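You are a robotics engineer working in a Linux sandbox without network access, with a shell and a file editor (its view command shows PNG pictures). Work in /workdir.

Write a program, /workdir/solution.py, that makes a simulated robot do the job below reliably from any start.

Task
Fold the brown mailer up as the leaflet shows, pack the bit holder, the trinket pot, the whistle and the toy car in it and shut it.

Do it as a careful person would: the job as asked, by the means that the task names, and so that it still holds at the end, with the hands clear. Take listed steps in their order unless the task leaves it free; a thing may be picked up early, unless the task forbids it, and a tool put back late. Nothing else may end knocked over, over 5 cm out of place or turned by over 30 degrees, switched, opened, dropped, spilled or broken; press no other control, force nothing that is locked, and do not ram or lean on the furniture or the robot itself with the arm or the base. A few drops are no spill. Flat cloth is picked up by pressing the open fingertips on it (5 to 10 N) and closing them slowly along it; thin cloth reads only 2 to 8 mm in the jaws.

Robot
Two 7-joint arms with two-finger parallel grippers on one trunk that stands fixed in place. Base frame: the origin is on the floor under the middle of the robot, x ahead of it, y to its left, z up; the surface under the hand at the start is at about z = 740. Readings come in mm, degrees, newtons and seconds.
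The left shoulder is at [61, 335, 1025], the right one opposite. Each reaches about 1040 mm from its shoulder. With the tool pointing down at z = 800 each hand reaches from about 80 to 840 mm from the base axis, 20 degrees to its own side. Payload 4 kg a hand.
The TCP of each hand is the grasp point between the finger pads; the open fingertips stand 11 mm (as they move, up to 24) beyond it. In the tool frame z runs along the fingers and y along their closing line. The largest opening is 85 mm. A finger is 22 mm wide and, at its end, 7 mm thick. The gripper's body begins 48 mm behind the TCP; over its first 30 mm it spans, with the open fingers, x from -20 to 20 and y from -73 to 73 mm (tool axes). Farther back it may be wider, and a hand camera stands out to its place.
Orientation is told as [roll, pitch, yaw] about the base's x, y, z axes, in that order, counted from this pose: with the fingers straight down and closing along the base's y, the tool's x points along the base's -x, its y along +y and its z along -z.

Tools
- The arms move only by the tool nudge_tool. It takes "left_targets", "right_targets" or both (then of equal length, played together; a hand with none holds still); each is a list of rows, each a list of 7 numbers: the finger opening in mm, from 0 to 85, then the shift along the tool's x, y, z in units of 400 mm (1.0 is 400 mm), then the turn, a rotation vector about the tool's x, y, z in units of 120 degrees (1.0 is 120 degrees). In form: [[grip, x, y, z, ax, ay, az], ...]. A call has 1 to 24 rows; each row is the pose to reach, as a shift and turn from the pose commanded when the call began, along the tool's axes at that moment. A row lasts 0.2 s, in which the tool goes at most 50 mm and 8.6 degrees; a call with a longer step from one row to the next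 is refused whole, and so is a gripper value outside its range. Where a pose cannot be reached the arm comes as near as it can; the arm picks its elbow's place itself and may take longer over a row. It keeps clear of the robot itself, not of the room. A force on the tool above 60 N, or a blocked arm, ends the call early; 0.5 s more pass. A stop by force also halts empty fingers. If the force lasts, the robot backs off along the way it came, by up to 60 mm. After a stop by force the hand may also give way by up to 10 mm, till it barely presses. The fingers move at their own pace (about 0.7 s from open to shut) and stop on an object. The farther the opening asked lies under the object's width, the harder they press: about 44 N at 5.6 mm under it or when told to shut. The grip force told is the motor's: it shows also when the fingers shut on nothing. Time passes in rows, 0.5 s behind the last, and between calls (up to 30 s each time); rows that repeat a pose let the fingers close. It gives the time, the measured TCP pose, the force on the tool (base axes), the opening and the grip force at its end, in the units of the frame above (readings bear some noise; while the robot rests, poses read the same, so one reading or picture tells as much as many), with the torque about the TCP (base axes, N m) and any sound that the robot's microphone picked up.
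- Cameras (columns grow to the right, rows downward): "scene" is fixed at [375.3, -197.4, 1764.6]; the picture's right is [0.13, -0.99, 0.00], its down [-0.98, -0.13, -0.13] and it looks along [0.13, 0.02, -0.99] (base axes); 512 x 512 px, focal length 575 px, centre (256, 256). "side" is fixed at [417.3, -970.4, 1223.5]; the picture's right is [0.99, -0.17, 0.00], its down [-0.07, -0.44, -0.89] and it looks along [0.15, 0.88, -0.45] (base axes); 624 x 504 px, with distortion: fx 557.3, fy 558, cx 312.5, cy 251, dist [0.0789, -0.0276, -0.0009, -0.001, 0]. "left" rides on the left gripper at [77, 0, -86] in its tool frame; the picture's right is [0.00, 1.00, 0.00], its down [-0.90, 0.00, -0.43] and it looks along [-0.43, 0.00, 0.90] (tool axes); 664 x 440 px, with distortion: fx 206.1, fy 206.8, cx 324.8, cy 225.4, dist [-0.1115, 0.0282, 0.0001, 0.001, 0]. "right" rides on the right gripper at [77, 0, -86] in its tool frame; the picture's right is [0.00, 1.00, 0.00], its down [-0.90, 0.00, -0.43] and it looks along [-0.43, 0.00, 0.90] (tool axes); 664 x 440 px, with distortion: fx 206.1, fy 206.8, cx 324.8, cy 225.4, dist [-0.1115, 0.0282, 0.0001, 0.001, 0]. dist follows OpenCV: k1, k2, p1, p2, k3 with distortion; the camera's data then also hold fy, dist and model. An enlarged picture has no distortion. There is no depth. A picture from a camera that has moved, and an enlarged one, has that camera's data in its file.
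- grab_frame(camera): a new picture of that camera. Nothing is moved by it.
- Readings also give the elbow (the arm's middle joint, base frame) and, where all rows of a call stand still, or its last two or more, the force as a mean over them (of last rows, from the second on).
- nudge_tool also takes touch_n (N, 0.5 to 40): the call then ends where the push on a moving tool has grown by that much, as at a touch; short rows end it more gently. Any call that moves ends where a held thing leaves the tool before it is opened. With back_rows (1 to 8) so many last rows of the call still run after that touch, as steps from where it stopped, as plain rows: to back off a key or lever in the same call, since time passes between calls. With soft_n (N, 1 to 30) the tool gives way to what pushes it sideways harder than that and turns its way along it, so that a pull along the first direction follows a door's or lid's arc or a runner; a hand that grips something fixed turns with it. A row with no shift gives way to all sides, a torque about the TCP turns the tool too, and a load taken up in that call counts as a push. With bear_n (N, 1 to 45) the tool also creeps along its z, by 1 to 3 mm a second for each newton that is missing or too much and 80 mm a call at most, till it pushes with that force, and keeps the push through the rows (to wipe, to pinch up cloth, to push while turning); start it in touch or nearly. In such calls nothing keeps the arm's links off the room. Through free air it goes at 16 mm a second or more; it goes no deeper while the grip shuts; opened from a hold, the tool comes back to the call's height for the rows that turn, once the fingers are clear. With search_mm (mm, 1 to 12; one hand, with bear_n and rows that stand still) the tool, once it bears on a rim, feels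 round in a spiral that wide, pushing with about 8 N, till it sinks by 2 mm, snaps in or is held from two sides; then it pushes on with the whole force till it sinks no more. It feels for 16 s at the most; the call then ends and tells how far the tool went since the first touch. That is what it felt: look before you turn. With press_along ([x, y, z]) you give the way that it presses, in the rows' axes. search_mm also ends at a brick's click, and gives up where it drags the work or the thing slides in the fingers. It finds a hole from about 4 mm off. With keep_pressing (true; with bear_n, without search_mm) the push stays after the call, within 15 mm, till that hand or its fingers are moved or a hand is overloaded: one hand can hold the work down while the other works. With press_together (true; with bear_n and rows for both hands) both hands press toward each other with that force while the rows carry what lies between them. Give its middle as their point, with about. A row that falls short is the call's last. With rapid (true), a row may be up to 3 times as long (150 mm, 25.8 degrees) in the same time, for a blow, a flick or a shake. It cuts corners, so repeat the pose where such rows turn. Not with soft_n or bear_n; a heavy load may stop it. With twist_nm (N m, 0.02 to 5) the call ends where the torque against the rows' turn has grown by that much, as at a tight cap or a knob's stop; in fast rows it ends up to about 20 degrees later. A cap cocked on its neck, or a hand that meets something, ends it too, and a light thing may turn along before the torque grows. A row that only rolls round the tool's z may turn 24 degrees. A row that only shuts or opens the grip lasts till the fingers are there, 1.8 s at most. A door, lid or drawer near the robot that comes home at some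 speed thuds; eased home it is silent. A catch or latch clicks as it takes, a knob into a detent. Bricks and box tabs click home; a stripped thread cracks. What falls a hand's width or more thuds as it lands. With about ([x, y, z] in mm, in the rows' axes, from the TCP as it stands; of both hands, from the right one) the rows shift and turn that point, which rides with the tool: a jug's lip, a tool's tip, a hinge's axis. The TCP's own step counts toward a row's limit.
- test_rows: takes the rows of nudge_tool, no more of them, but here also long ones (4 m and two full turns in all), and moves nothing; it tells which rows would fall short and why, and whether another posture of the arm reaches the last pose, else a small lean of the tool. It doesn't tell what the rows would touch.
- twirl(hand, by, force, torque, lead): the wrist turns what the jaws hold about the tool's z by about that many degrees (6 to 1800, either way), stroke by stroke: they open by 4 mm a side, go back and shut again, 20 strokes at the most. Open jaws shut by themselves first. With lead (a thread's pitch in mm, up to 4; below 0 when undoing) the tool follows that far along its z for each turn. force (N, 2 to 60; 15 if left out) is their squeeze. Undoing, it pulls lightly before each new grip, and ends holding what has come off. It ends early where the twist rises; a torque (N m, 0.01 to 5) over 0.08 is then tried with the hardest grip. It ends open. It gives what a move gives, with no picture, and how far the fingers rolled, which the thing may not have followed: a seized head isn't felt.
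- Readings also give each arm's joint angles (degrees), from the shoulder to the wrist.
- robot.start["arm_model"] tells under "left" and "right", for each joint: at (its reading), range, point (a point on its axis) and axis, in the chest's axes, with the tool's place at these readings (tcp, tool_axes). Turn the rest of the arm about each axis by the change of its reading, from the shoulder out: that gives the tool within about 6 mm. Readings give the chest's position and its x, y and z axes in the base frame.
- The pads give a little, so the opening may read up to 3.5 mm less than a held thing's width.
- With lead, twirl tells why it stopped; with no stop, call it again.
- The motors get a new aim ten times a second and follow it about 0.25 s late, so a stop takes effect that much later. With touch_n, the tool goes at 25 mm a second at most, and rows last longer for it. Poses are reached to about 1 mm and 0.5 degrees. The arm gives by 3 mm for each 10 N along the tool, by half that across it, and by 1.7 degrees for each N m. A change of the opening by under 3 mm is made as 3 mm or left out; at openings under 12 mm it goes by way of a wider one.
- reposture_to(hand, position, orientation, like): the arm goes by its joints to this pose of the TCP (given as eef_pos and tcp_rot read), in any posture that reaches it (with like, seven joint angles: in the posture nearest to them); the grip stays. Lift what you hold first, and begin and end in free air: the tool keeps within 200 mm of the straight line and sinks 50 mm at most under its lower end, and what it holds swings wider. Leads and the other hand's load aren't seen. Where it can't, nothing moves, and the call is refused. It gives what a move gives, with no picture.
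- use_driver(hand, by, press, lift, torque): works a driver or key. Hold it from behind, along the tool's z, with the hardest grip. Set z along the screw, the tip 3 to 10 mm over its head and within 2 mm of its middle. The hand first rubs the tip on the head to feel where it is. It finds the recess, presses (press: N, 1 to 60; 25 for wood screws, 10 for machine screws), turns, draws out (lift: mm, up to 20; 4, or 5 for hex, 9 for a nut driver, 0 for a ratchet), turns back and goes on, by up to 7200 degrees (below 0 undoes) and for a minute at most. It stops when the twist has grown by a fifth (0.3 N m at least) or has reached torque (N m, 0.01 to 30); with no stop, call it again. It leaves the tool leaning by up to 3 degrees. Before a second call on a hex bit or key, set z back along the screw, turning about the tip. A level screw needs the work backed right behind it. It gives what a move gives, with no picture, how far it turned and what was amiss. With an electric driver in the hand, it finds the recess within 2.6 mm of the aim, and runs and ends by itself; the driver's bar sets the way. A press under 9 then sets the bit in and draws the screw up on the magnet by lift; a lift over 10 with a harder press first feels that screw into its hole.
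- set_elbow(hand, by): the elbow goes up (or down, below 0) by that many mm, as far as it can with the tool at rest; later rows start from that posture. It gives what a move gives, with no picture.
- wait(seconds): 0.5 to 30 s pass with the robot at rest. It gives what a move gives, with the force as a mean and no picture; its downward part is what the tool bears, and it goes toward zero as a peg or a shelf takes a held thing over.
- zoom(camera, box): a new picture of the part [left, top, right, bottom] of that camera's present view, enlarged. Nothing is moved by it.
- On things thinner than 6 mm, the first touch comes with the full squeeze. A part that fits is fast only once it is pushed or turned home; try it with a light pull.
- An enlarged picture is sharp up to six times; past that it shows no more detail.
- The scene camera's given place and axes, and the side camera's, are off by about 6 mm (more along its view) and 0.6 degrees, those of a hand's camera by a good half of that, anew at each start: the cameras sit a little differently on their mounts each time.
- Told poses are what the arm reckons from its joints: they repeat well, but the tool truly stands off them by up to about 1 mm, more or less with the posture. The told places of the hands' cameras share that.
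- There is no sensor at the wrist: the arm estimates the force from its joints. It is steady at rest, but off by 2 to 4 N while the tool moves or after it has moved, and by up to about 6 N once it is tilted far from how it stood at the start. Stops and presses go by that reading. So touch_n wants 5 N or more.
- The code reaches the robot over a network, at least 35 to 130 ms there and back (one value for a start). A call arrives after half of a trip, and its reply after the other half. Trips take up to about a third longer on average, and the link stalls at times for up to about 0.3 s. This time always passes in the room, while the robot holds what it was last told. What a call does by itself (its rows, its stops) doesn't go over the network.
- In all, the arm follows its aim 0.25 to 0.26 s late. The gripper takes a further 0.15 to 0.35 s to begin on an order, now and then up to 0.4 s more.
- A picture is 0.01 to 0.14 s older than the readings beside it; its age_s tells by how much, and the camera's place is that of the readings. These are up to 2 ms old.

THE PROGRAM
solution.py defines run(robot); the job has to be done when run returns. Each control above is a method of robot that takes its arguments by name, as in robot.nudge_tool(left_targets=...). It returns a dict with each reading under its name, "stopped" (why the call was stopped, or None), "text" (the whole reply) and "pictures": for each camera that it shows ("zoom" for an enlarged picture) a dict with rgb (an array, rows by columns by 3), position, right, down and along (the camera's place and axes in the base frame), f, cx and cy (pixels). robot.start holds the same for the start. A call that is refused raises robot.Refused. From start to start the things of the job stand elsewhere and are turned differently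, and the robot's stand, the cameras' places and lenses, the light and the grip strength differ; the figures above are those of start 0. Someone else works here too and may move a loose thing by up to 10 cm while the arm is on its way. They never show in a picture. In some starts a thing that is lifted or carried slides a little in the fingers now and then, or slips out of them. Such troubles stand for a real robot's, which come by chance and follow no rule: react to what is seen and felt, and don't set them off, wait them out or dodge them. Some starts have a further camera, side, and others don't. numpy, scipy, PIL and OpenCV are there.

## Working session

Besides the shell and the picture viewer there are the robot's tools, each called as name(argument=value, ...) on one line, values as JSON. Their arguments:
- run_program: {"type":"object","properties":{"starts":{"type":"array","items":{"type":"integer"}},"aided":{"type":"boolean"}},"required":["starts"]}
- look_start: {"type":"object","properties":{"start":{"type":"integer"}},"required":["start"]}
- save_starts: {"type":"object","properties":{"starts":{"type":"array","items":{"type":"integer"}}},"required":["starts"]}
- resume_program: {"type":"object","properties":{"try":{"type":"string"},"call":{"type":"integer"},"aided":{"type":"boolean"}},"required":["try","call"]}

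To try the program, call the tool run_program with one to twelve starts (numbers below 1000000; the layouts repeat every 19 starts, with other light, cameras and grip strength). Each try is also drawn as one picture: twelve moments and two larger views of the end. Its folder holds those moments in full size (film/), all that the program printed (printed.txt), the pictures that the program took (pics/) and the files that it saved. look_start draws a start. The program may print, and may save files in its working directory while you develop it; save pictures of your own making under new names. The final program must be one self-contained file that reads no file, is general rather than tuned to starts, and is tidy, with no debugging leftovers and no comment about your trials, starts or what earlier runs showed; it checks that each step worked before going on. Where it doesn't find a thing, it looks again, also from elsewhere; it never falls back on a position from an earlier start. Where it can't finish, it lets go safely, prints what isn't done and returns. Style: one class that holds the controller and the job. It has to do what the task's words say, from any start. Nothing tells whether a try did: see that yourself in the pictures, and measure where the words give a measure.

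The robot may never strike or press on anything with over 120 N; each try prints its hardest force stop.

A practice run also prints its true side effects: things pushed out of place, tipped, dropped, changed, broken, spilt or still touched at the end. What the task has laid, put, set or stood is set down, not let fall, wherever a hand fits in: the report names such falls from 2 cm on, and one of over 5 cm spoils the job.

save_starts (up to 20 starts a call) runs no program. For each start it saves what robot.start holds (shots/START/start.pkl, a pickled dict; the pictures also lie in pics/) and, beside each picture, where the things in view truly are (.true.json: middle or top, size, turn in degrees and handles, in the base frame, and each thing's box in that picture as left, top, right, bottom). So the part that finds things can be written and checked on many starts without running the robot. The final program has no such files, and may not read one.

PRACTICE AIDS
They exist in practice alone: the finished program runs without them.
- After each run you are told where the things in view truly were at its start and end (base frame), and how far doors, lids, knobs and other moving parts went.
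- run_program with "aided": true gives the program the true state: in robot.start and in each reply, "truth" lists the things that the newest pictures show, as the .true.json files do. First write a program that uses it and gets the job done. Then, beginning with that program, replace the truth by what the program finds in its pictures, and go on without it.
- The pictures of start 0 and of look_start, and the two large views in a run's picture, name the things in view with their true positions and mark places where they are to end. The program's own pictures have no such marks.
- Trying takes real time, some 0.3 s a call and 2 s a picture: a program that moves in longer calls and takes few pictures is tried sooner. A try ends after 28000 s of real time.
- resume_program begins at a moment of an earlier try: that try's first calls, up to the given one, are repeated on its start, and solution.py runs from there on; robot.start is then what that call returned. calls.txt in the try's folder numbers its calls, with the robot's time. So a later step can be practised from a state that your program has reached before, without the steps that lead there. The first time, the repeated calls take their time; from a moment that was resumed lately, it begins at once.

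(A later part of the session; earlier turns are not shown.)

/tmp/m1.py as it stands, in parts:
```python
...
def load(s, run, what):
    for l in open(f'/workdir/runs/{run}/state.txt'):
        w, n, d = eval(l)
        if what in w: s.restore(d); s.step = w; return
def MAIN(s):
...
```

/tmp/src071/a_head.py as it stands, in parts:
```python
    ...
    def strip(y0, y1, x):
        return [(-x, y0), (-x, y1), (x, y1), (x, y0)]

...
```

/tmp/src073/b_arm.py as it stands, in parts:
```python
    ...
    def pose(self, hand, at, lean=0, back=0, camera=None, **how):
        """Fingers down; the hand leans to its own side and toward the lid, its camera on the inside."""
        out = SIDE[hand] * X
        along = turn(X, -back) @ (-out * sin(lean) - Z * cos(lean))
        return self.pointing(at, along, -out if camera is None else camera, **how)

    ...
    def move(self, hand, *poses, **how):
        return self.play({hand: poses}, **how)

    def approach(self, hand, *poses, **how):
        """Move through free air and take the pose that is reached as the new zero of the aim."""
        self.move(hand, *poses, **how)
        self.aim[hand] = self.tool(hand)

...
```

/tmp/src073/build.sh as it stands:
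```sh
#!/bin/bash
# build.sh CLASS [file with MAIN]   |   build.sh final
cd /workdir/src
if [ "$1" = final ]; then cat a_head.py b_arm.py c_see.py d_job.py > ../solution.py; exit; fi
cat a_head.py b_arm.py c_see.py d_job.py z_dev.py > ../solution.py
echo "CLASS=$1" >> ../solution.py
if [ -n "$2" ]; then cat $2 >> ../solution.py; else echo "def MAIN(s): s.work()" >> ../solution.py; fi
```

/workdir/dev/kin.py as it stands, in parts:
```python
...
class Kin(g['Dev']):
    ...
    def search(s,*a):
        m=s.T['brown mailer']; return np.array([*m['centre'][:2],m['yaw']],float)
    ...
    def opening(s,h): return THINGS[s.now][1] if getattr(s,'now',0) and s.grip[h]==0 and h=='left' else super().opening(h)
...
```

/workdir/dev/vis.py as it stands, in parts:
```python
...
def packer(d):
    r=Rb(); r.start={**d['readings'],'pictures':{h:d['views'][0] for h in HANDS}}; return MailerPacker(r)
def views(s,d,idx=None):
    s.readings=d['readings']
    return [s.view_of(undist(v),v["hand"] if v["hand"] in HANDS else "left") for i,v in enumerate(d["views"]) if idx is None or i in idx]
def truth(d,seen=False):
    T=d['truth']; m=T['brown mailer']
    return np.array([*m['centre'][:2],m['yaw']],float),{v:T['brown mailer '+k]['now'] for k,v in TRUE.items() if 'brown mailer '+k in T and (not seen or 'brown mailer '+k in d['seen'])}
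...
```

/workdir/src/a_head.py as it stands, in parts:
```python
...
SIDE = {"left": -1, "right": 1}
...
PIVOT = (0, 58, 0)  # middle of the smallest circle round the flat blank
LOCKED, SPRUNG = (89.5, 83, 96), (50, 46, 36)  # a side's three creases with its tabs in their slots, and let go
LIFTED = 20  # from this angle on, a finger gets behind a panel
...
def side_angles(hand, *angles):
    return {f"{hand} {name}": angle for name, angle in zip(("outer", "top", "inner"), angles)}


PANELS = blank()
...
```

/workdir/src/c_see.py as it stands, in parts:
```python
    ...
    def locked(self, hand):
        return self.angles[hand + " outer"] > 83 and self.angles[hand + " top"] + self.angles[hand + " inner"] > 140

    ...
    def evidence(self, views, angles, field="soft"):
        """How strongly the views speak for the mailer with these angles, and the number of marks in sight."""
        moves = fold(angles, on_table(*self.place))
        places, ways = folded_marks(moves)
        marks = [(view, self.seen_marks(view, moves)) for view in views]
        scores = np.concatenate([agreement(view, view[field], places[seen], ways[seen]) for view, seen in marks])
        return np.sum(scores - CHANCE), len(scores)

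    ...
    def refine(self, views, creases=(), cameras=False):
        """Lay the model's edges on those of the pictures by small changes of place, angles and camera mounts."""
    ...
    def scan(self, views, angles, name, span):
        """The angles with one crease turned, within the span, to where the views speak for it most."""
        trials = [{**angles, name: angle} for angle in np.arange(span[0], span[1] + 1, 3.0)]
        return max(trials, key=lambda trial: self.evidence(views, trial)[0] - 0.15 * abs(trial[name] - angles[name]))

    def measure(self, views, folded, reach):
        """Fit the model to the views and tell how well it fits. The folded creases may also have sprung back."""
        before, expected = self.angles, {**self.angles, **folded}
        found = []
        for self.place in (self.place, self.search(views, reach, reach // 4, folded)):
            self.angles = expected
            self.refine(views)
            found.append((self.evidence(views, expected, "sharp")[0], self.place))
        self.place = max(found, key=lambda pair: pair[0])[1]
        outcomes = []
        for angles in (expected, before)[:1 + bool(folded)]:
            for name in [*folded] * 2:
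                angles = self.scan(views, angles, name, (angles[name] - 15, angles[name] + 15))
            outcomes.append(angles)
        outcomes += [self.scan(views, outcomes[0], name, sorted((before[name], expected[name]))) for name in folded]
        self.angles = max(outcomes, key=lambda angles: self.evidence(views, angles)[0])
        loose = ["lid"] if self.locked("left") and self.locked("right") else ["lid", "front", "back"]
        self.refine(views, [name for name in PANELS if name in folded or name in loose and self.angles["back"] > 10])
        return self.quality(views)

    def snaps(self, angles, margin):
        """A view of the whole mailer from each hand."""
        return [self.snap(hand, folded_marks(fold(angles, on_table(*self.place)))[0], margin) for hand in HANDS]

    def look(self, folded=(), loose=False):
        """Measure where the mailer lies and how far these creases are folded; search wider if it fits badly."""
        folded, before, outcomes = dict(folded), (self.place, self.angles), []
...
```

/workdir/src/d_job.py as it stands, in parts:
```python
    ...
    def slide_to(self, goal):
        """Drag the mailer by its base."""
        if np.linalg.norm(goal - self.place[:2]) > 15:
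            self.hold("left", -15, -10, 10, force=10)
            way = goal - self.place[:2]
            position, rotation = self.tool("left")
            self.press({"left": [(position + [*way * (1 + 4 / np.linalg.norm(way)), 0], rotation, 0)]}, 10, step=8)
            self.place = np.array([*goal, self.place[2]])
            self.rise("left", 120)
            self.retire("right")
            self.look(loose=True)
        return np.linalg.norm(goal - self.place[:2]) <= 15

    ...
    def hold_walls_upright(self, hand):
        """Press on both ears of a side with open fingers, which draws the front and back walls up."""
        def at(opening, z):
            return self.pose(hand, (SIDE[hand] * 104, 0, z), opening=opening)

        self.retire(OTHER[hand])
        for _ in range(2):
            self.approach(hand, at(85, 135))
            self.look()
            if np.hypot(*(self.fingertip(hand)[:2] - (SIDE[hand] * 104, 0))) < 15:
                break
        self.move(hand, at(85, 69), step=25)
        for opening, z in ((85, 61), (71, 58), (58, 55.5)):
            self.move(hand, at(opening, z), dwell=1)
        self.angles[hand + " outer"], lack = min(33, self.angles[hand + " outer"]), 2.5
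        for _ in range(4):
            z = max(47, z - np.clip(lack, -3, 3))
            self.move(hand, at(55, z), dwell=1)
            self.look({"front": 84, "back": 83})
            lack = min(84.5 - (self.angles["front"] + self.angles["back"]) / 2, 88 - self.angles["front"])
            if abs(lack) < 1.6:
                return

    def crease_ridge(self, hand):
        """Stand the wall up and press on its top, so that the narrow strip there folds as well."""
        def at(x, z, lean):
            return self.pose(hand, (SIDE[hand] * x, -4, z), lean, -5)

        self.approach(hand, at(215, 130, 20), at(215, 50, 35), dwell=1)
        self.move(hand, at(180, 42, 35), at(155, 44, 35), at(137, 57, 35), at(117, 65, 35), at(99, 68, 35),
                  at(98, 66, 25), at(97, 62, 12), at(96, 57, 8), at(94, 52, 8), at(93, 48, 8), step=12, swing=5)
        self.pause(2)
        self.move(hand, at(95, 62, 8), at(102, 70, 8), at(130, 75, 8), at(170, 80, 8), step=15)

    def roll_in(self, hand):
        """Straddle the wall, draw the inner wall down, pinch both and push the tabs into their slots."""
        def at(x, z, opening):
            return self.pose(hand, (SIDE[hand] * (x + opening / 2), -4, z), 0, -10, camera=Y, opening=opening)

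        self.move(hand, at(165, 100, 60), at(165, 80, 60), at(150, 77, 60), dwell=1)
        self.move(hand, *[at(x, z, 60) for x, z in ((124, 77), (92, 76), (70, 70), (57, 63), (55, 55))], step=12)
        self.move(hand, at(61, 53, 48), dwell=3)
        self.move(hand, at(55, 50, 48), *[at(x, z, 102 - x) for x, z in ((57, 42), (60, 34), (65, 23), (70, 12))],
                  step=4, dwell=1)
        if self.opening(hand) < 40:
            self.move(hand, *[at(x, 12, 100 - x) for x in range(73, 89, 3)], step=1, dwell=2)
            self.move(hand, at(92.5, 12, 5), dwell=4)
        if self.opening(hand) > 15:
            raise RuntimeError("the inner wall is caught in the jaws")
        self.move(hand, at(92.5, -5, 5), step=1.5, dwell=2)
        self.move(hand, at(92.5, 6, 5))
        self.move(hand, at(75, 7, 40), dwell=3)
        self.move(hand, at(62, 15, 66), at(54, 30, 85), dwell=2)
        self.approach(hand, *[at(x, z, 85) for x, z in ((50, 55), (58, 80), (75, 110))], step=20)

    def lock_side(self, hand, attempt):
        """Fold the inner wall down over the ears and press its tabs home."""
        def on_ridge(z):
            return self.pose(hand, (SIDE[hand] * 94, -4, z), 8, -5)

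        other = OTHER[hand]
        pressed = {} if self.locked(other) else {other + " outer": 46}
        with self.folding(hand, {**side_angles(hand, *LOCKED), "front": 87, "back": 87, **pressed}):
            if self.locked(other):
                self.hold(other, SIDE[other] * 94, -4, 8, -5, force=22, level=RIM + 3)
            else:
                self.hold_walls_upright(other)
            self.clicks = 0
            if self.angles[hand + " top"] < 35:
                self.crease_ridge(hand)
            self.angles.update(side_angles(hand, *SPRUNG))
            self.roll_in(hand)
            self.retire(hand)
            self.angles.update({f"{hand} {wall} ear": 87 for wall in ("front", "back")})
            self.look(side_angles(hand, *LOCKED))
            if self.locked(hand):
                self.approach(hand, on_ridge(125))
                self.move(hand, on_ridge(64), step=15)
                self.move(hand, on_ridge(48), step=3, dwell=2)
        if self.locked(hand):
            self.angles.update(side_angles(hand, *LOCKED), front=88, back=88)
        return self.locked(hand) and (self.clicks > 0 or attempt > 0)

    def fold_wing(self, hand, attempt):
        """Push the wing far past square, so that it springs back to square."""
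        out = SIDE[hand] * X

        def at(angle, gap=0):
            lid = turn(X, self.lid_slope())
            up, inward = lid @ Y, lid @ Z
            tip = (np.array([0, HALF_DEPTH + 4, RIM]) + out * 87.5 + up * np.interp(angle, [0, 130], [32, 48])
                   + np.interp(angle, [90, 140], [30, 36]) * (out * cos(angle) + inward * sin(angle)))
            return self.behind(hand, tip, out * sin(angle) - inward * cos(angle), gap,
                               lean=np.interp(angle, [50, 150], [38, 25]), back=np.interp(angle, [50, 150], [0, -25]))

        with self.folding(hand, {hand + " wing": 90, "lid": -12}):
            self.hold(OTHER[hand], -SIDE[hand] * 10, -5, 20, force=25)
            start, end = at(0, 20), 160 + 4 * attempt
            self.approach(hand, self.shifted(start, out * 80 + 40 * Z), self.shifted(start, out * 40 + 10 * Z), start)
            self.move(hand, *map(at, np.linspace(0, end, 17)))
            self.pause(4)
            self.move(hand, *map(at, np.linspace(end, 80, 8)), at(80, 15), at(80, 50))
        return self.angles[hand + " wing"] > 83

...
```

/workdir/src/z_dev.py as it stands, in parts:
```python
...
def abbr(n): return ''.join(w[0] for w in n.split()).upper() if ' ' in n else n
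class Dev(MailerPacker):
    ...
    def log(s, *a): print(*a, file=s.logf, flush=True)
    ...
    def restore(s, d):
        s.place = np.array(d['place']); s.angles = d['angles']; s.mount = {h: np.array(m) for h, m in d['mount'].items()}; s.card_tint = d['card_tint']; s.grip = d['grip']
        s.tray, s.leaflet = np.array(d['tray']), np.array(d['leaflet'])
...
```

View /workdir/pics/m.png

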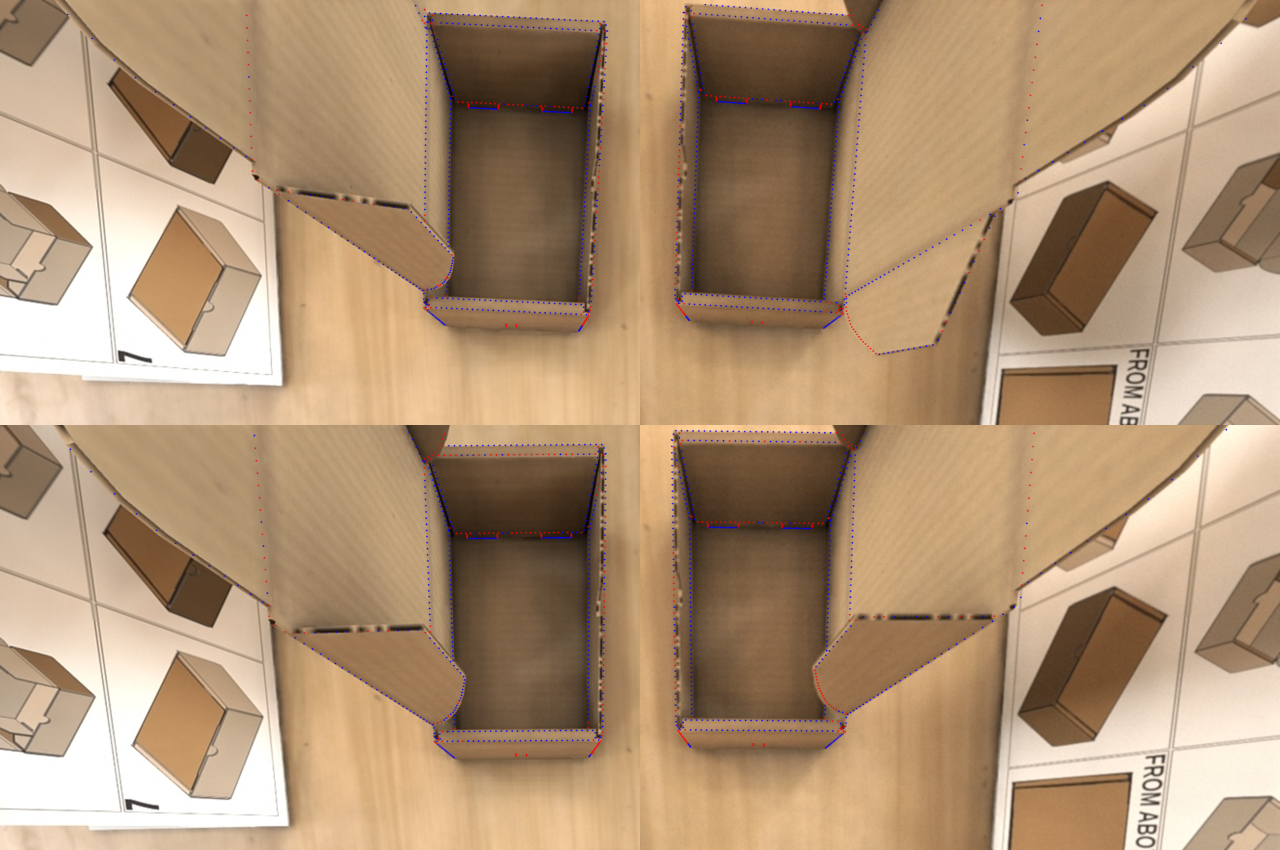

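```bash
cd /workdir && python3 - <<'EOF'
def sub(path, old, new):
    s=open(path).read(); assert s.count(old)==1,(path,old[:60],s.count(old)); open(path,'w').write(s.replace(old,new))
C,D,ZD='src/c_see.py','src/d_job.py','src/z_dev.py'
sub(C,'''        outcomes += [self.scan(views, outcomes[0], name, sorted((before[name], expected[name]))) for name in folded]
        self.angles = max(outcomes, key=lambda angles: self.evidence(views, angles)[0])
        loose = ["lid"] if self.locked("left") and self.locked("right") else ["lid", "front", "back"]
        self.refine(views, [name for name in PANELS if name in folded or name in loose and self.angles["back"] > 10])
''','''        self.angles = max(outcomes, key=lambda angles: self.evidence(views, angles)[0])
        loose = ["lid"] if self.locked("left") and self.locked("right") else ["lid", "front", "back"]
        creases = [name for name in PANELS if name in folded or name in loose and self.angles["back"] > 10]
        self.refine(views, creases)
        for name in folded:
            low, high = sorted((before[name], expected[name]))
            angles = self.scan(views, {**self.angles, name: expected[name]}, name, (low - 6, high + 12))
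            if abs(angles[name] - self.angles[name]) > 6:
                self.angles = angles
                self.refine(views, creases)
''')
sub(D,'''self.angles[hand + " wing"] > 83''','''self.angles[hand + " wing"] > 77''')
sub(D,'''(1 + 4 / np.linalg.norm(way))''','''(1.08 + 6 / np.linalg.norm(way))''')
sub(D,'''        self.angles[hand + " outer"], lack = min(33, self.angles[hand + " outer"]), 2.5
        for _ in range(4):
            z = max(47, z - np.clip(lack, -3, 3))
            self.move(hand, at(55, z), dwell=1)
            self.look({"front": 84, "back": 83})
            lack = min(84.5 - (self.angles["front"] + self.angles["back"]) / 2, 88 - self.angles["front"])
            if abs(lack) < 1.6:
                return
''','''        self.angles[hand + " outer"], lack = min(28, self.angles[hand + " outer"]), 3
        for _ in range(5):
            z = max(43, z - 1.3 * np.clip(lack, -3, 3))
            self.move(hand, at(55, z), dwell=1)
            self.look({"front": 86, "back": 85})
            front, back = self.angles["front"], self.angles["back"]
            lack = min(86.7 - (front + back) / 2, 89 - max(front, back))
            if abs(lack) < 1:
                return
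''')
sub(D,'''    def crease_ridge(self, hand):''','''    def crease_ridge(self, hand, rolled):''')
sub(D,'''        self.move(hand, at(180, 42, 35), at(155, 44, 35), at(137, 57, 35), at(117, 65, 35), at(99, 68, 35),
                  at(98, 66, 25), at(97, 62, 12), at(96, 57, 8), at(94, 52, 8), at(93, 48, 8), step=12, swing=5)
''','''        if rolled:
            raising = [(170, 20), (142, 29), (127, 39), (110, 44), (109, 55), (104, 64)]
        else:
            raising = [(180, 42), (155, 44), (137, 57), (117, 65)]
        self.move(hand, *[at(x, z, 35) for x, z in raising], at(99, 68, 35),
                  at(98, 66, 25), at(97, 62, 12), at(96, 57, 8), at(94, 52, 8), at(93, 48, 8), step=12, swing=5)
''')
s=open(D).read(); a=s.index('    def roll_in('); b=s.index('    def lock_side(')
s=s[:a]+'''    def roll_in(self, hand, rolled):
        """Straddle the wall, draw the inner wall down, pinch both and push the tabs into their slots."""
        def at(x, z, opening, lean=0):
            return self.pose(hand, (SIDE[hand] * (x + opening / 2), -4, z), lean, -10, camera=Y, opening=opening)

        if rolled:  # the inner wall already lies level, so the outer finger has to stand the wall up
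            self.move(hand, at(125, 100, 85, 28), at(105, 60, 85, 28), dwell=1)
            self.move(hand, at(50, 60, 85, 28), at(23, 63, 85, 28), step=12)
            for stage in ((32, 60, 73, 18), (44, 57, 60, 9), (55, 52, 48, 0)):
                self.move(hand, at(*stage), dwell=2)
        else:
            self.move(hand, at(165, 100, 60), at(165, 80, 60), at(150, 77, 60), dwell=1)
            self.move(hand, *[at(x, z, 60) for x, z in ((124, 77), (92, 76), (70, 70), (57, 63), (55, 55))], step=12)
            self.move(hand, at(61, 53, 48), dwell=3)
        self.move(hand, at(55, 50, 48), *[at(x, z, 102 - x) for x, z in ((57, 42), (60, 34), (65, 23), (70, 12))],
                  step=4, dwell=1)
        if self.opening(hand) < 40:
            self.move(hand, *[at(x, 12, 100 - x) for x in range(73, 89, 3)], step=1, dwell=2)
            self.move(hand, at(92.5, 12, 5), dwell=4)
        if self.opening(hand) > 15:
            raise RuntimeError("the inner wall is caught in the jaws")
        self.move(hand, at(92.5, -5, 5), step=1.5, dwell=2)
        self.move(hand, at(92.5, 6, 5))
        if not self.clicks:
            self.move(hand, at(88, 6, 14), dwell=3)
            self.move(hand, at(88, 20, 14), dwell=1)
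            self.move(hand, at(95, 20, 0), dwell=4)
            self.move(hand, at(95, -5, 0), step=1.5, dwell=2)
            self.move(hand, at(95, 8, 0))
        self.move(hand, at(75, 7, 40), dwell=3)
        self.move(hand, at(62, 15, 66), at(54, 30, 85), dwell=2)
        self.approach(hand, *[at(x, z, 85) for x, z in ((50, 55), (58, 80), (75, 110))], step=20)

'''+s[b:]
open(D,'w').write(s)
sub(D,'''            self.clicks = 0
            if self.angles[hand + " top"] < 35:
                self.crease_ridge(hand)
            self.angles.update(side_angles(hand, *SPRUNG))
            self.roll_in(hand)
''','''            rolled, self.clicks = self.angles[hand + " top"] + self.angles[hand + " inner"] > 90, 0
            if not self.locked(hand):
                self.crease_ridge(hand, rolled)
                self.angles.update(side_angles(hand, *SPRUNG))
                self.roll_in(hand, rolled)
''')
sub('src/a_head.py','(50, 46, 36)','(51, 43, 62)')
EOF
cat > dev/mk.py <<'EOF'
"""mk.py RUN LOOK 'body' : build Dev with the state saved at that look and this MAIN body"""
import sys,pickle,os,textwrap
d=pickle.load(open(f'/workdir/runs/{sys.argv[1]}/look{int(sys.argv[2]):03d}.pkl','rb'))['state']; d.pop('lens')
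open('/tmp/main.py','w').write('def MAIN(s):\n    s.restore(%r)\n'%d+textwrap.indent(textwrap.dedent(sys.argv[3]).strip(),'    ')+'\n')
os.system('/workdir/src/build.sh Dev /tmp/main.py')
EOF
cat > /tmp/t3.py <<'EOF'
import sys; sys.path.insert(0,'/workdir/dev')
from vis import *
import glob
for run in sys.argv[1:]:
  for f in sorted(glob.glob(f'/workdir/runs/{run}/look*.pkl')):
    d=pickle.load(open(f,'rb'))
    if not d.get('folded'): continue
    for v in d['views']: v['rgb']=cv2.imdecode(v['rgb'],1)[...,::-1].copy()
    s=packer(d); st=d['state']; s.place=d['place']; s.angles=dict(d['angles']); s.mount={h:np.array(m) for h,m in st['mount'].items()}
    nx=pickle.load(open(f[:-7]+'%03d.pkl'%(int(f[-7:-4])+1),'rb')) if os.path.exists(f[:-7]+'%03d.pkl'%(int(f[-7:-4])+1)) else d
    V=views(s,d,[0,1]); t=truth(d)[1]; t2=truth(nx)[1]; q=s.measure(V,d['folded'],21)
    if any(min(abs(s.angles[k]-t.get(k,0)),abs(s.angles[k]-t2.get(k,0)))>6 or abs(s.angles[k]-st['angles'][k])>6 for k in d['folded']):
        print(run[4:],f[-7:-4],'%.2f'%q,{abbr(k):'%d|%d/%d'%(s.angles[k],st['angles'][k],t.get(k,-99)) for k in d['folded']})
EOF
(python3 /tmp/t3.py 074_start6 074_start51 > /tmp/o1 & python3 /tmp/t3.py 074_start36 074_start46 > /tmp/o2; wait); cat /tmp/o1 /tmp/o2 | tr -d "'"
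python3 dev/mk.py 074_start46 43 "
s.grip={'left':5.,'right':55.}; h='left'
def at(x, z, opening, lean=0): return s.pose(h, (-(x + opening / 2), -4, z), lean, -10, camera=Y, opening=opening)
s.call('grab_frame',camera='right')
s.move(h, at(88, 6, 14), dwell=3)
s.move(h, at(88, 20, 14), dwell=1)
s.move(h, at(95, 20, 0), dwell=4)
s.move(h, at(95, 8, 0), step=1.5)
s.move(h, at(95, -5, 0), step=1.5, dwell=2)
s.move(h, at(95, 8, 0))
s.move(h, at(75, 7, 40), dwell=3)
s.move(h, at(62, 15, 66), at(54, 30, 85), dwell=2)
s.approach(h, *[at(x, z, 85) for x, z in ((50, 55), (58, 80), (75, 110))], step=20)
s.retire('left','right'); s.angles.update(side_angles(h,*SPRUNG),front=78,back=76); s.look(side_angles(h,*LOCKED))
if not s.locked(h): s.accomplish('lock',partial(s.lock_side,h))
"
```

```text
start6 030 0.68 {LO: 56|57/51, LT: 1|0/7, LI: 27|28/28}
start6 040 0.65 {LO: 91|91/89, LT: 93|91/71, LI: 67|69/107}
start6 041 0.62 {LO: 98|98/89, LT: 91|91/79, LI: 95|95/99, front: 87|87/87, back: 86|86/85, RO: 24|25/25}
start6 044 0.43 {RO: 91|90/89, RT: 94|64/81, RI: 95|96/98}
start6 045 0.74 {RO: 89|90/89, RT: 78|79/83, RI: 93|80/96, front: 100|100/89, back: 90|90/89}
start6 048 0.55 {LW: 80|81/89, lid: -5|-5/-7}
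start6 051 0.57 {LW: 86|87/94, lid: -6|-6/-7}
start6 076 0.43 {lid: 94|94/91, tuck: 69|68/88}
start51 038 0.69 {RO: 56|56/52, RT: 5|5/4, RI: 22|22/30}
start51 042 0.72 {LO: 91|91/89, LT: 97|98/80, LI: 64|63/99}
start51 043 0.58 {LO: 97|97/89, LT: 112|123/81, LI: 76|63/98, front: 87|88/86, back: 87|87/86, RO: 29|29/26}
start51 046 0.52 {RO: 90|91/89, RT: 82|82/80, RI: 111|92/98}
start51 047 0.70 {RO: 90|90/89, RT: 91|91/82, RI: 95|94/96, front: 99|99/89, back: 90|90/89}
start51 050 0.68 {LW: 89|-12/90, lid: -7|-7/-9}
start51 053 0.65 {LW: 95|-21/95, lid: -7|-7/-9}
start51 056 0.67 {LW: 98|91/97, lid: -7|-7/-9}
start51 059 0.63 {RW: 90|-20/90, lid: -7|-7/-9}
start51 062 0.65 {RW: 96|-20/94, lid: -7|-7/-9}
start51 065 0.65 {RW: 57|57/95, lid: -8|-8/-9}
start51 068 0.67 {RW: 56|56/97, lid: -8|-7/-9}
start36 040 0.67 {LO: 90|90/89, LT: 64|91/73, LI: 96|69/105}
start36 041 0.62 {LO: 82|90/89, LT: 76|78/79, LI: 92|94/99, front: 86|86/85, back: 86|86/85, RO: 31|31/33}
start36 044 0.55 {RO: 91|91/89, RT: 92|92/82, RI: 66|67/96}
start36 045 0.80 {RO: 90|90/89, RT: 93|93/84, RI: 80|80/95, front: 99|99/89, back: 91|91/89}
start36 054 0.61 {RW: 91|-20/90, lid: -7|-7/-9}
start36 057 0.63 {RW: 97|86/94, lid: -7|-8/-9}
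start36 077 0.53 {lid: 94|94/90, tuck: 52|53/88}
start46 044 0.62 {LO: 50|50/51, LT: 60|60/40, LI: 42|42/65}
start46 045 0.63 {LO: 49|49/51, LT: 63|63/40, LI: 42|43/65, front: 78|78/84, back: 77|77/82, RO: 39|39/40}
start46 048 0.13 {LO: 87|48/14, LT: 100|22/72, LI: 95|28/6}
start46 049 0.55 {LO: 33|33/14, LT: 25|21/72, LI: 29|34/6, front: 77|77/76, back: 73|73/73, RO: 33|33/34}
start46 052 0.53 {LO: 45|46/0, LT: 90|77/106, LI: 96|110/24}
start46 053 0.54 {LO: 52|52/0, LT: 74|77/72, LI: 113|111/24, front: 74|74/73, back: 75|75/75, RO: 29|29/31}
start46 056 0.47 {LO: 41|15/6, LT: 40|28/105, LI: 33|48/77}
start46 057 0.60 {LO: 14|12/6, LT: 81|90/106, LI: 110|97/77, front: 78|78/77, back: 71|71/71, RO: 21|21/22}
```

resume_program(try="074_start46", call=287, aided=true)

```text
start 46: the program ran to its end; ended at 700 s after 147 calls; force stops 0; side effects: none; picture: runs/075_start46/film.png
truly, at the start (base frame, mm): brown mailer middle [390.0, -221.0, 741.0], turned -113.0 degrees; bit holder middle [332.0, 157.0, 753.0], turned -85.0 degrees; brown mailer inside top [393.0, -223.0, 743.0], turned -113.0 degrees; trinket pot middle [431.0, 146.0, 753.0], turned -78.0 degrees; whistle middle [379.0, 181.0, 752.0], turned -93.0 degrees; toy car middle [490.0, 174.0, 754.0], turned -82.0 degrees; brown mailer back wall middle [473.0, -257.0, 741.0], turned to -0.0 degrees (shut 90.0, open 0.0); brown mailer lid middle [555.0, -291.0, 741.0], turned to -0.0 degrees (shut 90.0, open 0.0); brown mailer right lid wing middle [514.0, -391.0, 741.0], turned to 0.0 degrees (shut 90.0, open 0.0); brown mailer right back ear middle [425.0, -369.0, 741.0], turned to 0.0 degrees (shut 90.0, open 0.0); brown mailer left lid wing middle [598.0, -192.0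, 741.0], turned to 0.0 degrees (shut 90.0, open 0.0); brown mailer tuck flap middle [634.0, -324.0, 741.0], turned to -0.0 degrees (shut 90.0, open 0.0); brown mailer left back ear middle [519.0, -143.0, 741.0], turned to 0.0 degrees (shut 90.0, open 0.0); brown mailer right outer wall middle [340.0, -339.0, 741.0], turned to 0.0 degrees (shut 90.0, open 0.0); brown mailer left outer wall middle [439.0, -104.0, 741.0], turned to 0.0 degrees (shut 90.0, open 0.0); order tray middle [405.0, 165.0, 746.0], turned -88.0 degrees
truly, at the end (base frame, mm): brown mailer middle [476.0, -213.0, 741.0], turned -89.0 degrees; bit holder middle [332.0, 157.0, 753.0], turned -85.0 degrees; brown mailer inside top [480.0, -213.0, 743.0], turned -89.0 degrees; trinket pot middle [431.0, 146.0, 753.0], turned -78.0 degrees; whistle middle [379.0, 181.0, 752.0], turned -93.0 degrees; toy car middle [490.0, 174.0, 754.0], turned -82.0 degrees; brown mailer right inner wall middle [479.0, -387.0, 791.0], turned to 28.3 degrees (shut 90.0, open 0.0); brown mailer right lid wing middle [582.0, -320.0, 852.0], turned to 4.9 degrees (shut 90.0, open 0.0); brown mailer left wall top middle [475.0, -78.0, 790.0], turned to 34.3 degrees (shut 90.0, open 0.0); brown mailer right wall top middle [479.0, -368.0, 765.0], turned to 6.9 degrees (shut 90.0, open 0.0); brown mailer left inner wall middle [475.0, -103.0, 807.0], turned to 66.8 degrees (shut 90.0, open 0.0); brown mailer right front ear middle [436.0, -316.0, 774.0], turned to 75.0 degrees (shut 90.0, open 0.0); brown mailer left lid wing middle [580.0, -103.0, 851.0], turned to 0.1 degrees (shut 90.0, open 0.0); brown mailer right back ear middle [520.0, -314.0, 775.0], turned to 75.5 degrees (shut 90.0, open 0.0); brown mailer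 right outer wall middle [478.0, -339.0, 752.0], turned to 22.0 degrees (shut 90.0, open 0.0); brown mailer left outer wall middle [475.0, -97.0, 764.0], turned to 51.3 degrees (shut 90.0, open 0.0)
truly, parts that move: brown mailer back wall turns from 90 (shut) to 0 (open) degrees: -0 at the start, -0 to 139.9 on the way, 76.8 at the end; brown mailer lid turns from 90 (shut) to 0 (open) degrees: -0 at the start, -36.2 to 4.5 on the way, -16.6 at the end; brown mailer right lid wing turns from 90 (shut) to 0 (open) degrees: 0 at the start, -9.2 to 72.4 on the way, 4.9 at the end; brown mailer right back ear turns from 90 (shut) to 0 (open) degrees: 0 at the start, -10.8 to 130.6 on the way, 75.5 at the end; brown mailer left lid wing turns from 90 (shut) to 0 (open) degrees: 0 at the start, 0 to 0.1 on the way, 0.1 at the end; brown mailer tuck flap turns from 90 (shut) to 0 (open) degrees: -0 at the start, -0 to -0 on the way, 0 at the end; brown mailer left back ear turns from 90 (shut) to 0 (open) degrees: 0 at the start, -10.8 to 129.9 on the way, 76.8 at the end; brown mailer right outer wall turns from 90 (shut) to 0 (open) degrees: 0 at the start, 0 to 96.5 on the way, 22 at the end
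A move was cut short: the inner wall is caught in the jaws
  (call 39 )
FAILED lock calls 16 48
A move was cut short: the inner wall is caught in the jaws
  (call 75 )
FAILED lock calls 48 85
A move was cut short: the inner wall is caught in the jaws
  (call 106 )
FAILED lock calls 85 115
A move was cut short: the inner wall is caught in the jaws
  (call 136 )
FAILED lock calls 115 145
elbow 86 at 30 calls 145
```

```bash
cd /workdir && sed 's/#.*//' runs/075_start46/log.txt | grep -v retire | head -42 | cut -c1-175
```

```text
[2] 458 MAIN L(-94.9,-3.6,6.5|0,0,-0|15) LBE=90 LFE=90 LO=90 LT=66 LI=111 RBE=77 RFE=80 RO=39 RT=7 RI=29 box=(468,-138,-90,0) 
[3] 459 MAIN L(-95.1,-3.3,21.0|-2,-1,-2|15) LT=65 LI=109 RFE=79 box=(468,-134,-90,4) 
[4] 461 MAIN L(-96.1,-3.7,19.2|-4,-0,1|10) LT=66 LI=114 RBE=78 RFE=80 RO=40 box=(468,-136,-90,3) 
[5] 464 MAIN L(-94.7,-3.5,9.1|-3,-0,2|9) LT=68 LI=112 box=(468,-138,-90,0) 
[6] 466 MAIN L(-94.9,-3.2,8.4|-7,-7,26|9)  
[7] 467 MAIN L(-94.9,-3.2,8.3|-2,-0,3|9)  
[8] 468 MAIN L(-94.7,-3.6,8.3|-1,0,2|40) LBE=89 LFE=89 LO=89 LT=62 LI=100 
[9] 470 MAIN L(-96.5,-3.8,31.0|-1,-1,1|85) LO=85 LT=51 LI=83 
[10] 472 MAIN L(-117.5,-4.1,110.7|-1,-1,-2|85) LFE=83 LO=51 LT=41 LI=67 RW=5 
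  look 1 q [0.63] [468.2, -138.4, -90.3] err [0.4, 0.2, -0.3] {LO=51/51, LT=49/41, LI=62/67, front=79, back=77, lid=-17} 2.8s
== lock call 16
[17] 483 hold_walls_upright R(104.1,1.1,135.6|0,-1,-0|85) back=77 
  look 2 q [0.65] [468.0, -138.2, -90.3] err [0.2, 0.0, -0.3] {} 0.7s
[20] 485 hold_walls_upright R(104.0,-1.0,68.2|-2,0,2|85) front=77 
[21] 486 hold_walls_upright R(104.4,-0.6,60.6|-2,-1,1|85)  
[22] 488 hold_walls_upright R(103.7,0.0,59.2|-3,-1,3|72) back=80 front=80 RFE=76 
[23] 490 hold_walls_upright R(103.7,-0.9,56.7|-1,-3,6|57) back=83 front=86 RO=29 RI=28 
[24] 491 hold_walls_upright R(103.6,-0.8,55.6|-1,-2,10|55) back=82 front=87 RO=23 
  look 3 q [0.55] [468.1, -138.2, -90.2] err [0.2, 0.1, -0.2] {front=88/87, back=84/82, lid=-17/-16} 2.2s
[27] 494 hold_walls_upright R(103.6,0.0,55.0|-1,-1,12|55) back=83 front=88 RO=20 
  look 4 q [0.56] [468.1, -138.3, -90.2] err [0.3, 0.1, -0.2] {front=88/88, back=84/83, lid=-17/-16} 1.8s
[30] 498 crease_ridge L(-215.1,-4.4,49.0|-2,2,3|0) LO=44 RO=17 
[31] 503 crease_ridge L(-94.3,-3.6,50.0|-4,-0,5|0) LBE=90 LFE=90 LO=90 RBE=90 RFE=94 RO=30 box=(470,-154,-90,0) 
[32] 506 crease_ridge L(-94.2,-3.7,49.8|-4,0,5|0) R(104.2,0.4,52.7|-1,-0,7|56)  
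[33] 508 crease_ridge L(-169.4,-4.7,80.3|-1,-1,1|0) front=92 LO=52 RBE=91 RO=31 
[34] 511 roll_in L(-147.9,-4.2,60.6|-2,-0,2|85) LBE=85 LFE=88 RBE=90 
[35] 513 roll_in L(-65.1,-4.9,62.9|-4,0,1|85) LBE=87 LFE=89 LO=66 
[36] 514 roll_in L(-68.1,-3.9,60.5|-2,1,0|74) LO=68 
[37] 516 roll_in L(-73.7,-4.8,57.2|-2,0,0|60) LBE=88 LO=69 
[38] 518 roll_in L(-79.5,-4.5,54.0|-2,-2,1|58) LBE=87 LO=65 LT=25 LI=90 
[39] 521 roll_in L(-81.8,-2.1,30.0|-2,-3,23|57) LO=62 LT=26 LI=93 box=(470,-155,-90,0) 
LETGO RuntimeError: the inner wall is caught in the jaws
[40] 523 let_go L(-81.9,-3.4,35.6|-2,-2,1|77) LBE=86 LO=52 LT=32 LI=67 
[41] 524 let_go L(-85.7,-18.2,90.2|-1,-0,0|77)  
[42] 526 let_go R(103.9,-0.6,119.5|-2,-1,-0|54) LBE=77 LFE=77 RBE=76 RFE=75 
[45] 531 reposture L(-199.7,-15.1,164.8|-2,-1,0|0)  
  look 5 q [0.7] [469.6, -155.2, -90.0] err [0.2, -0.4, 0.0] {LO=51/52, LT=40/32, LI=63/67, front=79, back=78, RO=30/31, lid=-17} 3.9s
FAILED lock
[50] 539 hold_walls_upright R(103.7,1.1,134.3|-0,-1,0|85)  
  look 6 q [0.64] [469.4, -155.1, -89.9] err [0.1, -0.6, 0.1] {} 0.9s
[53] 541 hold_walls_upright R(103.1,-0.9,69.0|-2,-1,2|85)  
[54] 542 hold_walls_upright R(103.9,-0.8,61.3|-0,-0,2|85)  
```

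```bash
cd /workdir && cat > dev/locks.py <<'EOF'
import sys,re,glob
for f in sorted(sum((glob.glob(f'/workdir/runs/{p}*/log.txt') for p in sys.argv[1:]),[])):
    st={}; o=None; k=0
    for l in list(open(f))+['== end']:
        l=l.split('#')[0]
        if l.startswith(('==','FAILED')):
            if o: print(f.split('/')[3],o)
            o=None
        if not l.startswith('['): continue
        for a,v in re.findall(r' (\w+)=(-?\d+)',l): st[a]=int(v)
        m=re.search(r'(crease_ridge|roll_in) ([LR])\(([^|]*)\|([^|]*)\|(\d+)',l)
        if not m: continue
        h=m.group(2); z=float(m.group(3).split(',')[2]); x=abs(float(m.group(3).split(',')[0])); g=lambda *n:'/'.join(str(st.get(h+a if a.isupper() else a)) for a in n)
        if m.group(1)=='crease_ridge':
            if x>200: o=f'{h} walls {g("front","back")}'; k=0
            elif x<100 and h+'(' in l and l.count('(')>=2 and 'box' not in l: o+=f' crease {g("T","I")} ears {g("FE","BE")}'
        elif o:
            if z<14 and k==0: o+=f' draw {g("T","I")} w {g("front","back")}'; k=1
            if z<14 and int(m.group(5))<11 and k==1: o+=f' pinch {g("T","I")}'; k=2
            if 'click' in l: o+=f' CLICK z{z} F{m.group(4).split(",")[2]}'
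EOF
python3 dev/locks.py 069 071 072 074
```

```text
069_start13 L walls 81/84 draw 66/92 w 81/84 pinch 66/114
069_start14 L walls 85/84 crease 81/31 ears 92/92 draw 89/70 w 85/84 pinch 70/110
069_start14 R walls 86/86 crease 81/98 ears 90/90 draw 98/58 w 86/86 pinch 70/110 CLICK z10.0 F30
069_start8 L walls 86/86
071_start19 L walls 86/84 crease 81/32 ears 90/90 draw 98/62 w 86/84 pinch 71/110 CLICK z5.0 F17
071_start19 R walls 88/87 crease 82/97 ears 90/90 draw 98/58 w 88/87 pinch 81/99 CLICK z4.4 F21
071_start27 L walls 83/83 crease 83/32 ears 94/95 draw 93/64 w 83/83 pinch 70/110 CLICK z4.6 F22
071_start27 R walls 87/87 crease 83/96 ears 90/90 draw 51/67 w 87/87
071_start27 R walls 88/88 crease 83/96 ears 90/90 draw 54/64 w 88/88
071_start29 L walls 85/83 crease 82/32 ears 90/90 draw 98/59 w 85/83 pinch 70/110 CLICK z4.6 F18
071_start29 R walls 88/87 crease 83/96 ears 90/90 draw 98/58 w 88/87 pinch 72/108 CLICK z4.7 F18
071_start32 L walls 84/85 crease 84/32 ears 90/90 draw 97/59 w 84/85 pinch 70/110 CLICK z4.6 F20
071_start32 R walls 87/88 crease 84/96 ears 90/90 draw 98/60 w 87/88 pinch 71/109 CLICK z5.7 F23
072_start19 L walls 85/84 crease 83/29 ears 90/90 draw 98/59 w 85/84 pinch 70/110 CLICK z5.2 F16
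072_start19 R walls 88/88 crease 84/96 ears 90/90
072_start2 L walls 87/83 crease 83/31 ears 90/90 draw 93/65 w 87/83 pinch 70/110 CLICK z10.7 F29
072_start2 R walls 88/88
072_start27 L walls 92/88 crease 67/30 ears 90/90 draw 75/83 w 92/88 pinch 69/111
072_start27 L walls 91/88 crease 72/6 ears 74/75 draw 71/6 w 91/88 pinch 71/6
074_start36 L walls 83/81 crease 71/27 ears 107/104 draw 83/78 w 83/81 pinch 70/110
074_start36 R walls 86/86 crease 80/99 ears 90/90 draw 98/59 w 86/86 pinch 71/109 CLICK z8.0 F28
074_start46 L walls 84/80 crease 73/26 ears 107/100 draw 72/85 w 84/80 pinch 68/112
074_start46 L walls 87/80 crease 72/7 ears 68/74 draw 129/48 w 87/80 pinch 110/69
074_start51 L walls 82/82 crease 77/26 ears 100/101 draw 86/72 w 82/82 pinch 70/110 CLICK z6.0 F24
074_start51 R walls 86/86 crease 81/98 ears 90/90 draw 98/60 w 86/86 pinch 71/109 CLICK z4.9 F22
074_start6 L walls 86/81 crease 78/29 ears 97/95 draw 79/79 w 86/81 pinch 69/111
074_start6 R walls 87/85 crease 80/99 ears 90/90 draw 98/59 w 87/85 pinch 71/109 CLICK z4.5 F21
```

```bash
cd /workdir && python3 dev/mk.py 074_start46 43 "
s.grip={'left':5.,'right':55.}; h='left'
def at(x, z, opening, lean=0): return s.pose(h, (-(x + opening / 2), -4, z), lean, -10, camera=Y, opening=opening)
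s.call('grab_frame',camera='right')
s.move(h, at(88, 6, 14), dwell=3)
s.move(h, at(88, 24, 14), dwell=1)
s.move(h, at(95, 24, 0), dwell=4)
for z in (10,4,-2,-6,-10,-14): s.move(h, at(95, z, 0), step=1.5)
s.move(h, at(95, 8, 0))
s.move(h, at(75, 7, 40), dwell=3)
s.move(h, at(62, 15, 66), at(54, 30, 85), dwell=2)
"
```

```text
(no output)
```

resume_program(try="074_start46", call=287, aided=true)

```text
start 46: the program ran to its end; ended at 474 s after 15 calls; force stops 0; side effects: order box right front ear is still touched; order box right back ear is still touched; order box left inner is still touched; picture: runs/076_start46/film.png
truly, at the start (base frame, mm): brown mailer middle [390.0, -221.0, 741.0], turned -113.0 degrees; bit holder middle [332.0, 157.0, 753.0], turned -85.0 degrees; brown mailer inside top [393.0, -223.0, 743.0], turned -113.0 degrees; trinket pot middle [431.0, 146.0, 753.0], turned -78.0 degrees; whistle middle [379.0, 181.0, 752.0], turned -93.0 degrees; toy car middle [490.0, 174.0, 754.0], turned -82.0 degrees; brown mailer back wall middle [473.0, -257.0, 741.0], turned to -0.0 degrees (shut 90.0, open 0.0); brown mailer lid middle [555.0, -291.0, 741.0], turned to -0.0 degrees (shut 90.0, open 0.0); brown mailer right lid wing middle [514.0, -391.0, 741.0], turned to 0.0 degrees (shut 90.0, open 0.0); brown mailer right back ear middle [425.0, -369.0, 741.0], turned to 0.0 degrees (shut 90.0, open 0.0); brown mailer left lid wing middle [598.0, -192.0, 741.0], turned to 0.0 degrees (shut 90.0, open 0.0); brown mailer tuck flap middle [634.0, -324.0, 741.0], turned to -0.0 degrees (shut 90.0, open 0.0); brown mailer left back ear middle [519.0, -143.0, 741.0], turned to 0.0 degrees (shut 90.0, open 0.0); brown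 mailer right outer wall middle [340.0, -339.0, 741.0], turned to 0.0 degrees (shut 90.0, open 0.0); brown mailer left outer wall middle [439.0, -104.0, 741.0], turned to 0.0 degrees (shut 90.0, open 0.0); order tray middle [405.0, 165.0, 746.0], turned -88.0 degrees
truly, at the end (base frame, mm): brown mailer middle [468.0, -137.0, 743.0], turned -90.0 degrees; bit holder middle [332.0, 157.0, 753.0], turned -85.0 degrees; brown mailer inside top [472.0, -137.0, 744.0], turned -90.0 degrees; trinket pot middle [431.0, 146.0, 753.0], turned -78.0 degrees; whistle middle [379.0, 181.0, 752.0], turned -93.0 degrees; toy car middle [490.0, 174.0, 754.0], turned -82.0 degrees; brown mailer left outer wall middle [468.0, -36.0, 773.0], turned to 84.4 degrees (shut 90.0, open 0.0); brown mailer left inner wall middle [468.0, -61.0, 789.0], turned to 82.5 degrees (shut 90.0, open 0.0); brown mailer left wall top middle [468.0, -36.0, 804.0], turned to 48.9 degrees (shut 90.0, open 0.0); brown mailer left front ear middle [431.0, -41.0, 774.0], turned to 88.7 degrees (shut 90.0, open 0.0); brown mailer left back ear middle [506.0, -41.0, 774.0], turned to 88.5 degrees (shut 90.0, open 0.0); brown mailer right inner wall middle [467.0, -292.0, 810.0], turned to 28.7 degrees (shut 90.0, open 0.0); brown mailer right wall top middle [467.0, -282.0, 781.0], turned to 7.1 degrees (shut 90.0, open 0.0); brown mailer right front ear middle [430.0, -237.0, 772.0], turned to 79.1 degrees (shut 90.0, open 0.0); brown mailer right back ear middle [506.0, -238.0, 772.0], turned to 77.7 degrees (shut 90.0, open 0.0); brown mailer right outer wall middle [467.0, -258.0, 760.0], turned to 39.6 degrees (shut 90.0, open 0.0)
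truly, parts that move: brown mailer back wall turns from 90 (shut) to 0 (open) degrees: -0 at the start, -0 to -0 on the way, -0 at the end; brown mailer lid turns from 90 (shut) to 0 (open) degrees: -0 at the start, -0 to -0 on the way, -0 at the end; brown mailer right lid wing turns from 90 (shut) to 0 (open) degrees: 0 at the start, 0 to 4.9 on the way, 4.9 at the end; brown mailer right back ear turns from 90 (shut) to 0 (open) degrees: 0 at the start, 0 to 78 on the way, 77.7 at the end; brown mailer left lid wing turns from 90 (shut) to 0 (open) degrees: 0 at the start, 0 to 0 on the way, 0 at the end; brown mailer tuck flap turns from 90 (shut) to 0 (open) degrees: -0 at the start, -0 to -0 on the way, -0 at the end; brown mailer left back ear turns from 90 (shut) to 0 (open) degrees: 0 at the start, 0 to 89.6 on the way, 88.5 at the end; brown mailer right outer wall turns from 90 (shut) to 0 (open) degrees: 0 at the start, 0 to 40.1 on the way, 39.6 at the end
elbow -196 at 3 calls 13
```

```bash
cd /workdir && sed 's/#.*//' runs/076_start46/log.txt | cut -c1-150
cp /tmp/t3.py dev/remeasure.py
```

```text
[2] 458 MAIN L(-94.9,-3.5,6.5|-0,0,-0|15) LBE=90 LO=90 LT=66 LI=111 RBE=77 RFE=80 RW=5 RO=39 RT=7 RI=29 box=(468,-138,-90,0) 
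[3] 459 MAIN L(-95.6,-3.0,24.9|-2,-0,-1|15) LT=65 LI=109 RFE=79 box=(468,-133,-90,5) 
[4] 462 MAIN L(-95.9,-4.0,23.1|-4,-1,1|12) LT=66 LI=114 RBE=78 RFE=80 RO=40 box=(468,-135,-90,5) 
[5] 464 MAIN L(-95.3,-4.0,10.3|-4,-0,2|9) LT=68 LI=112 box=(468,-137,-90,1) 
[6] 465 MAIN L(-95.1,-3.6,6.7|-3,-2,5|9) box=(468,-138,-90,0) 
[7] 467 MAIN L(-95.1,-3.6,6.7|-5,-5,17|9)  
[8] 468 MAIN L(-94.9,-3.3,5.8|-6,-7,22|9)  
[9] 469 MAIN L(-94.9,-3.0,4.2|-7,-8,27|9) LT=69 LI=111 
[10] 470 MAIN L(-94.9,-3.0,4.0|-9,-10,33|9)  
[11] 471 MAIN L(-95.3,-4.2,7.6|-2,-1,-1|9) box=(467,-137,-90,1) 
[12] 472 MAIN L(-94.7,-4.0,7.8|-1,-1,1|41) LBE=89 LO=89 LT=62 LI=100 RFE=79 box=(467,-137,-90,0) 
[13] 474 MAIN L(-96.3,-3.0,30.9|-0,-0,-2|85) LBE=88 LO=84 LT=49 LI=82 box=(468,-137,-90,1) 
```

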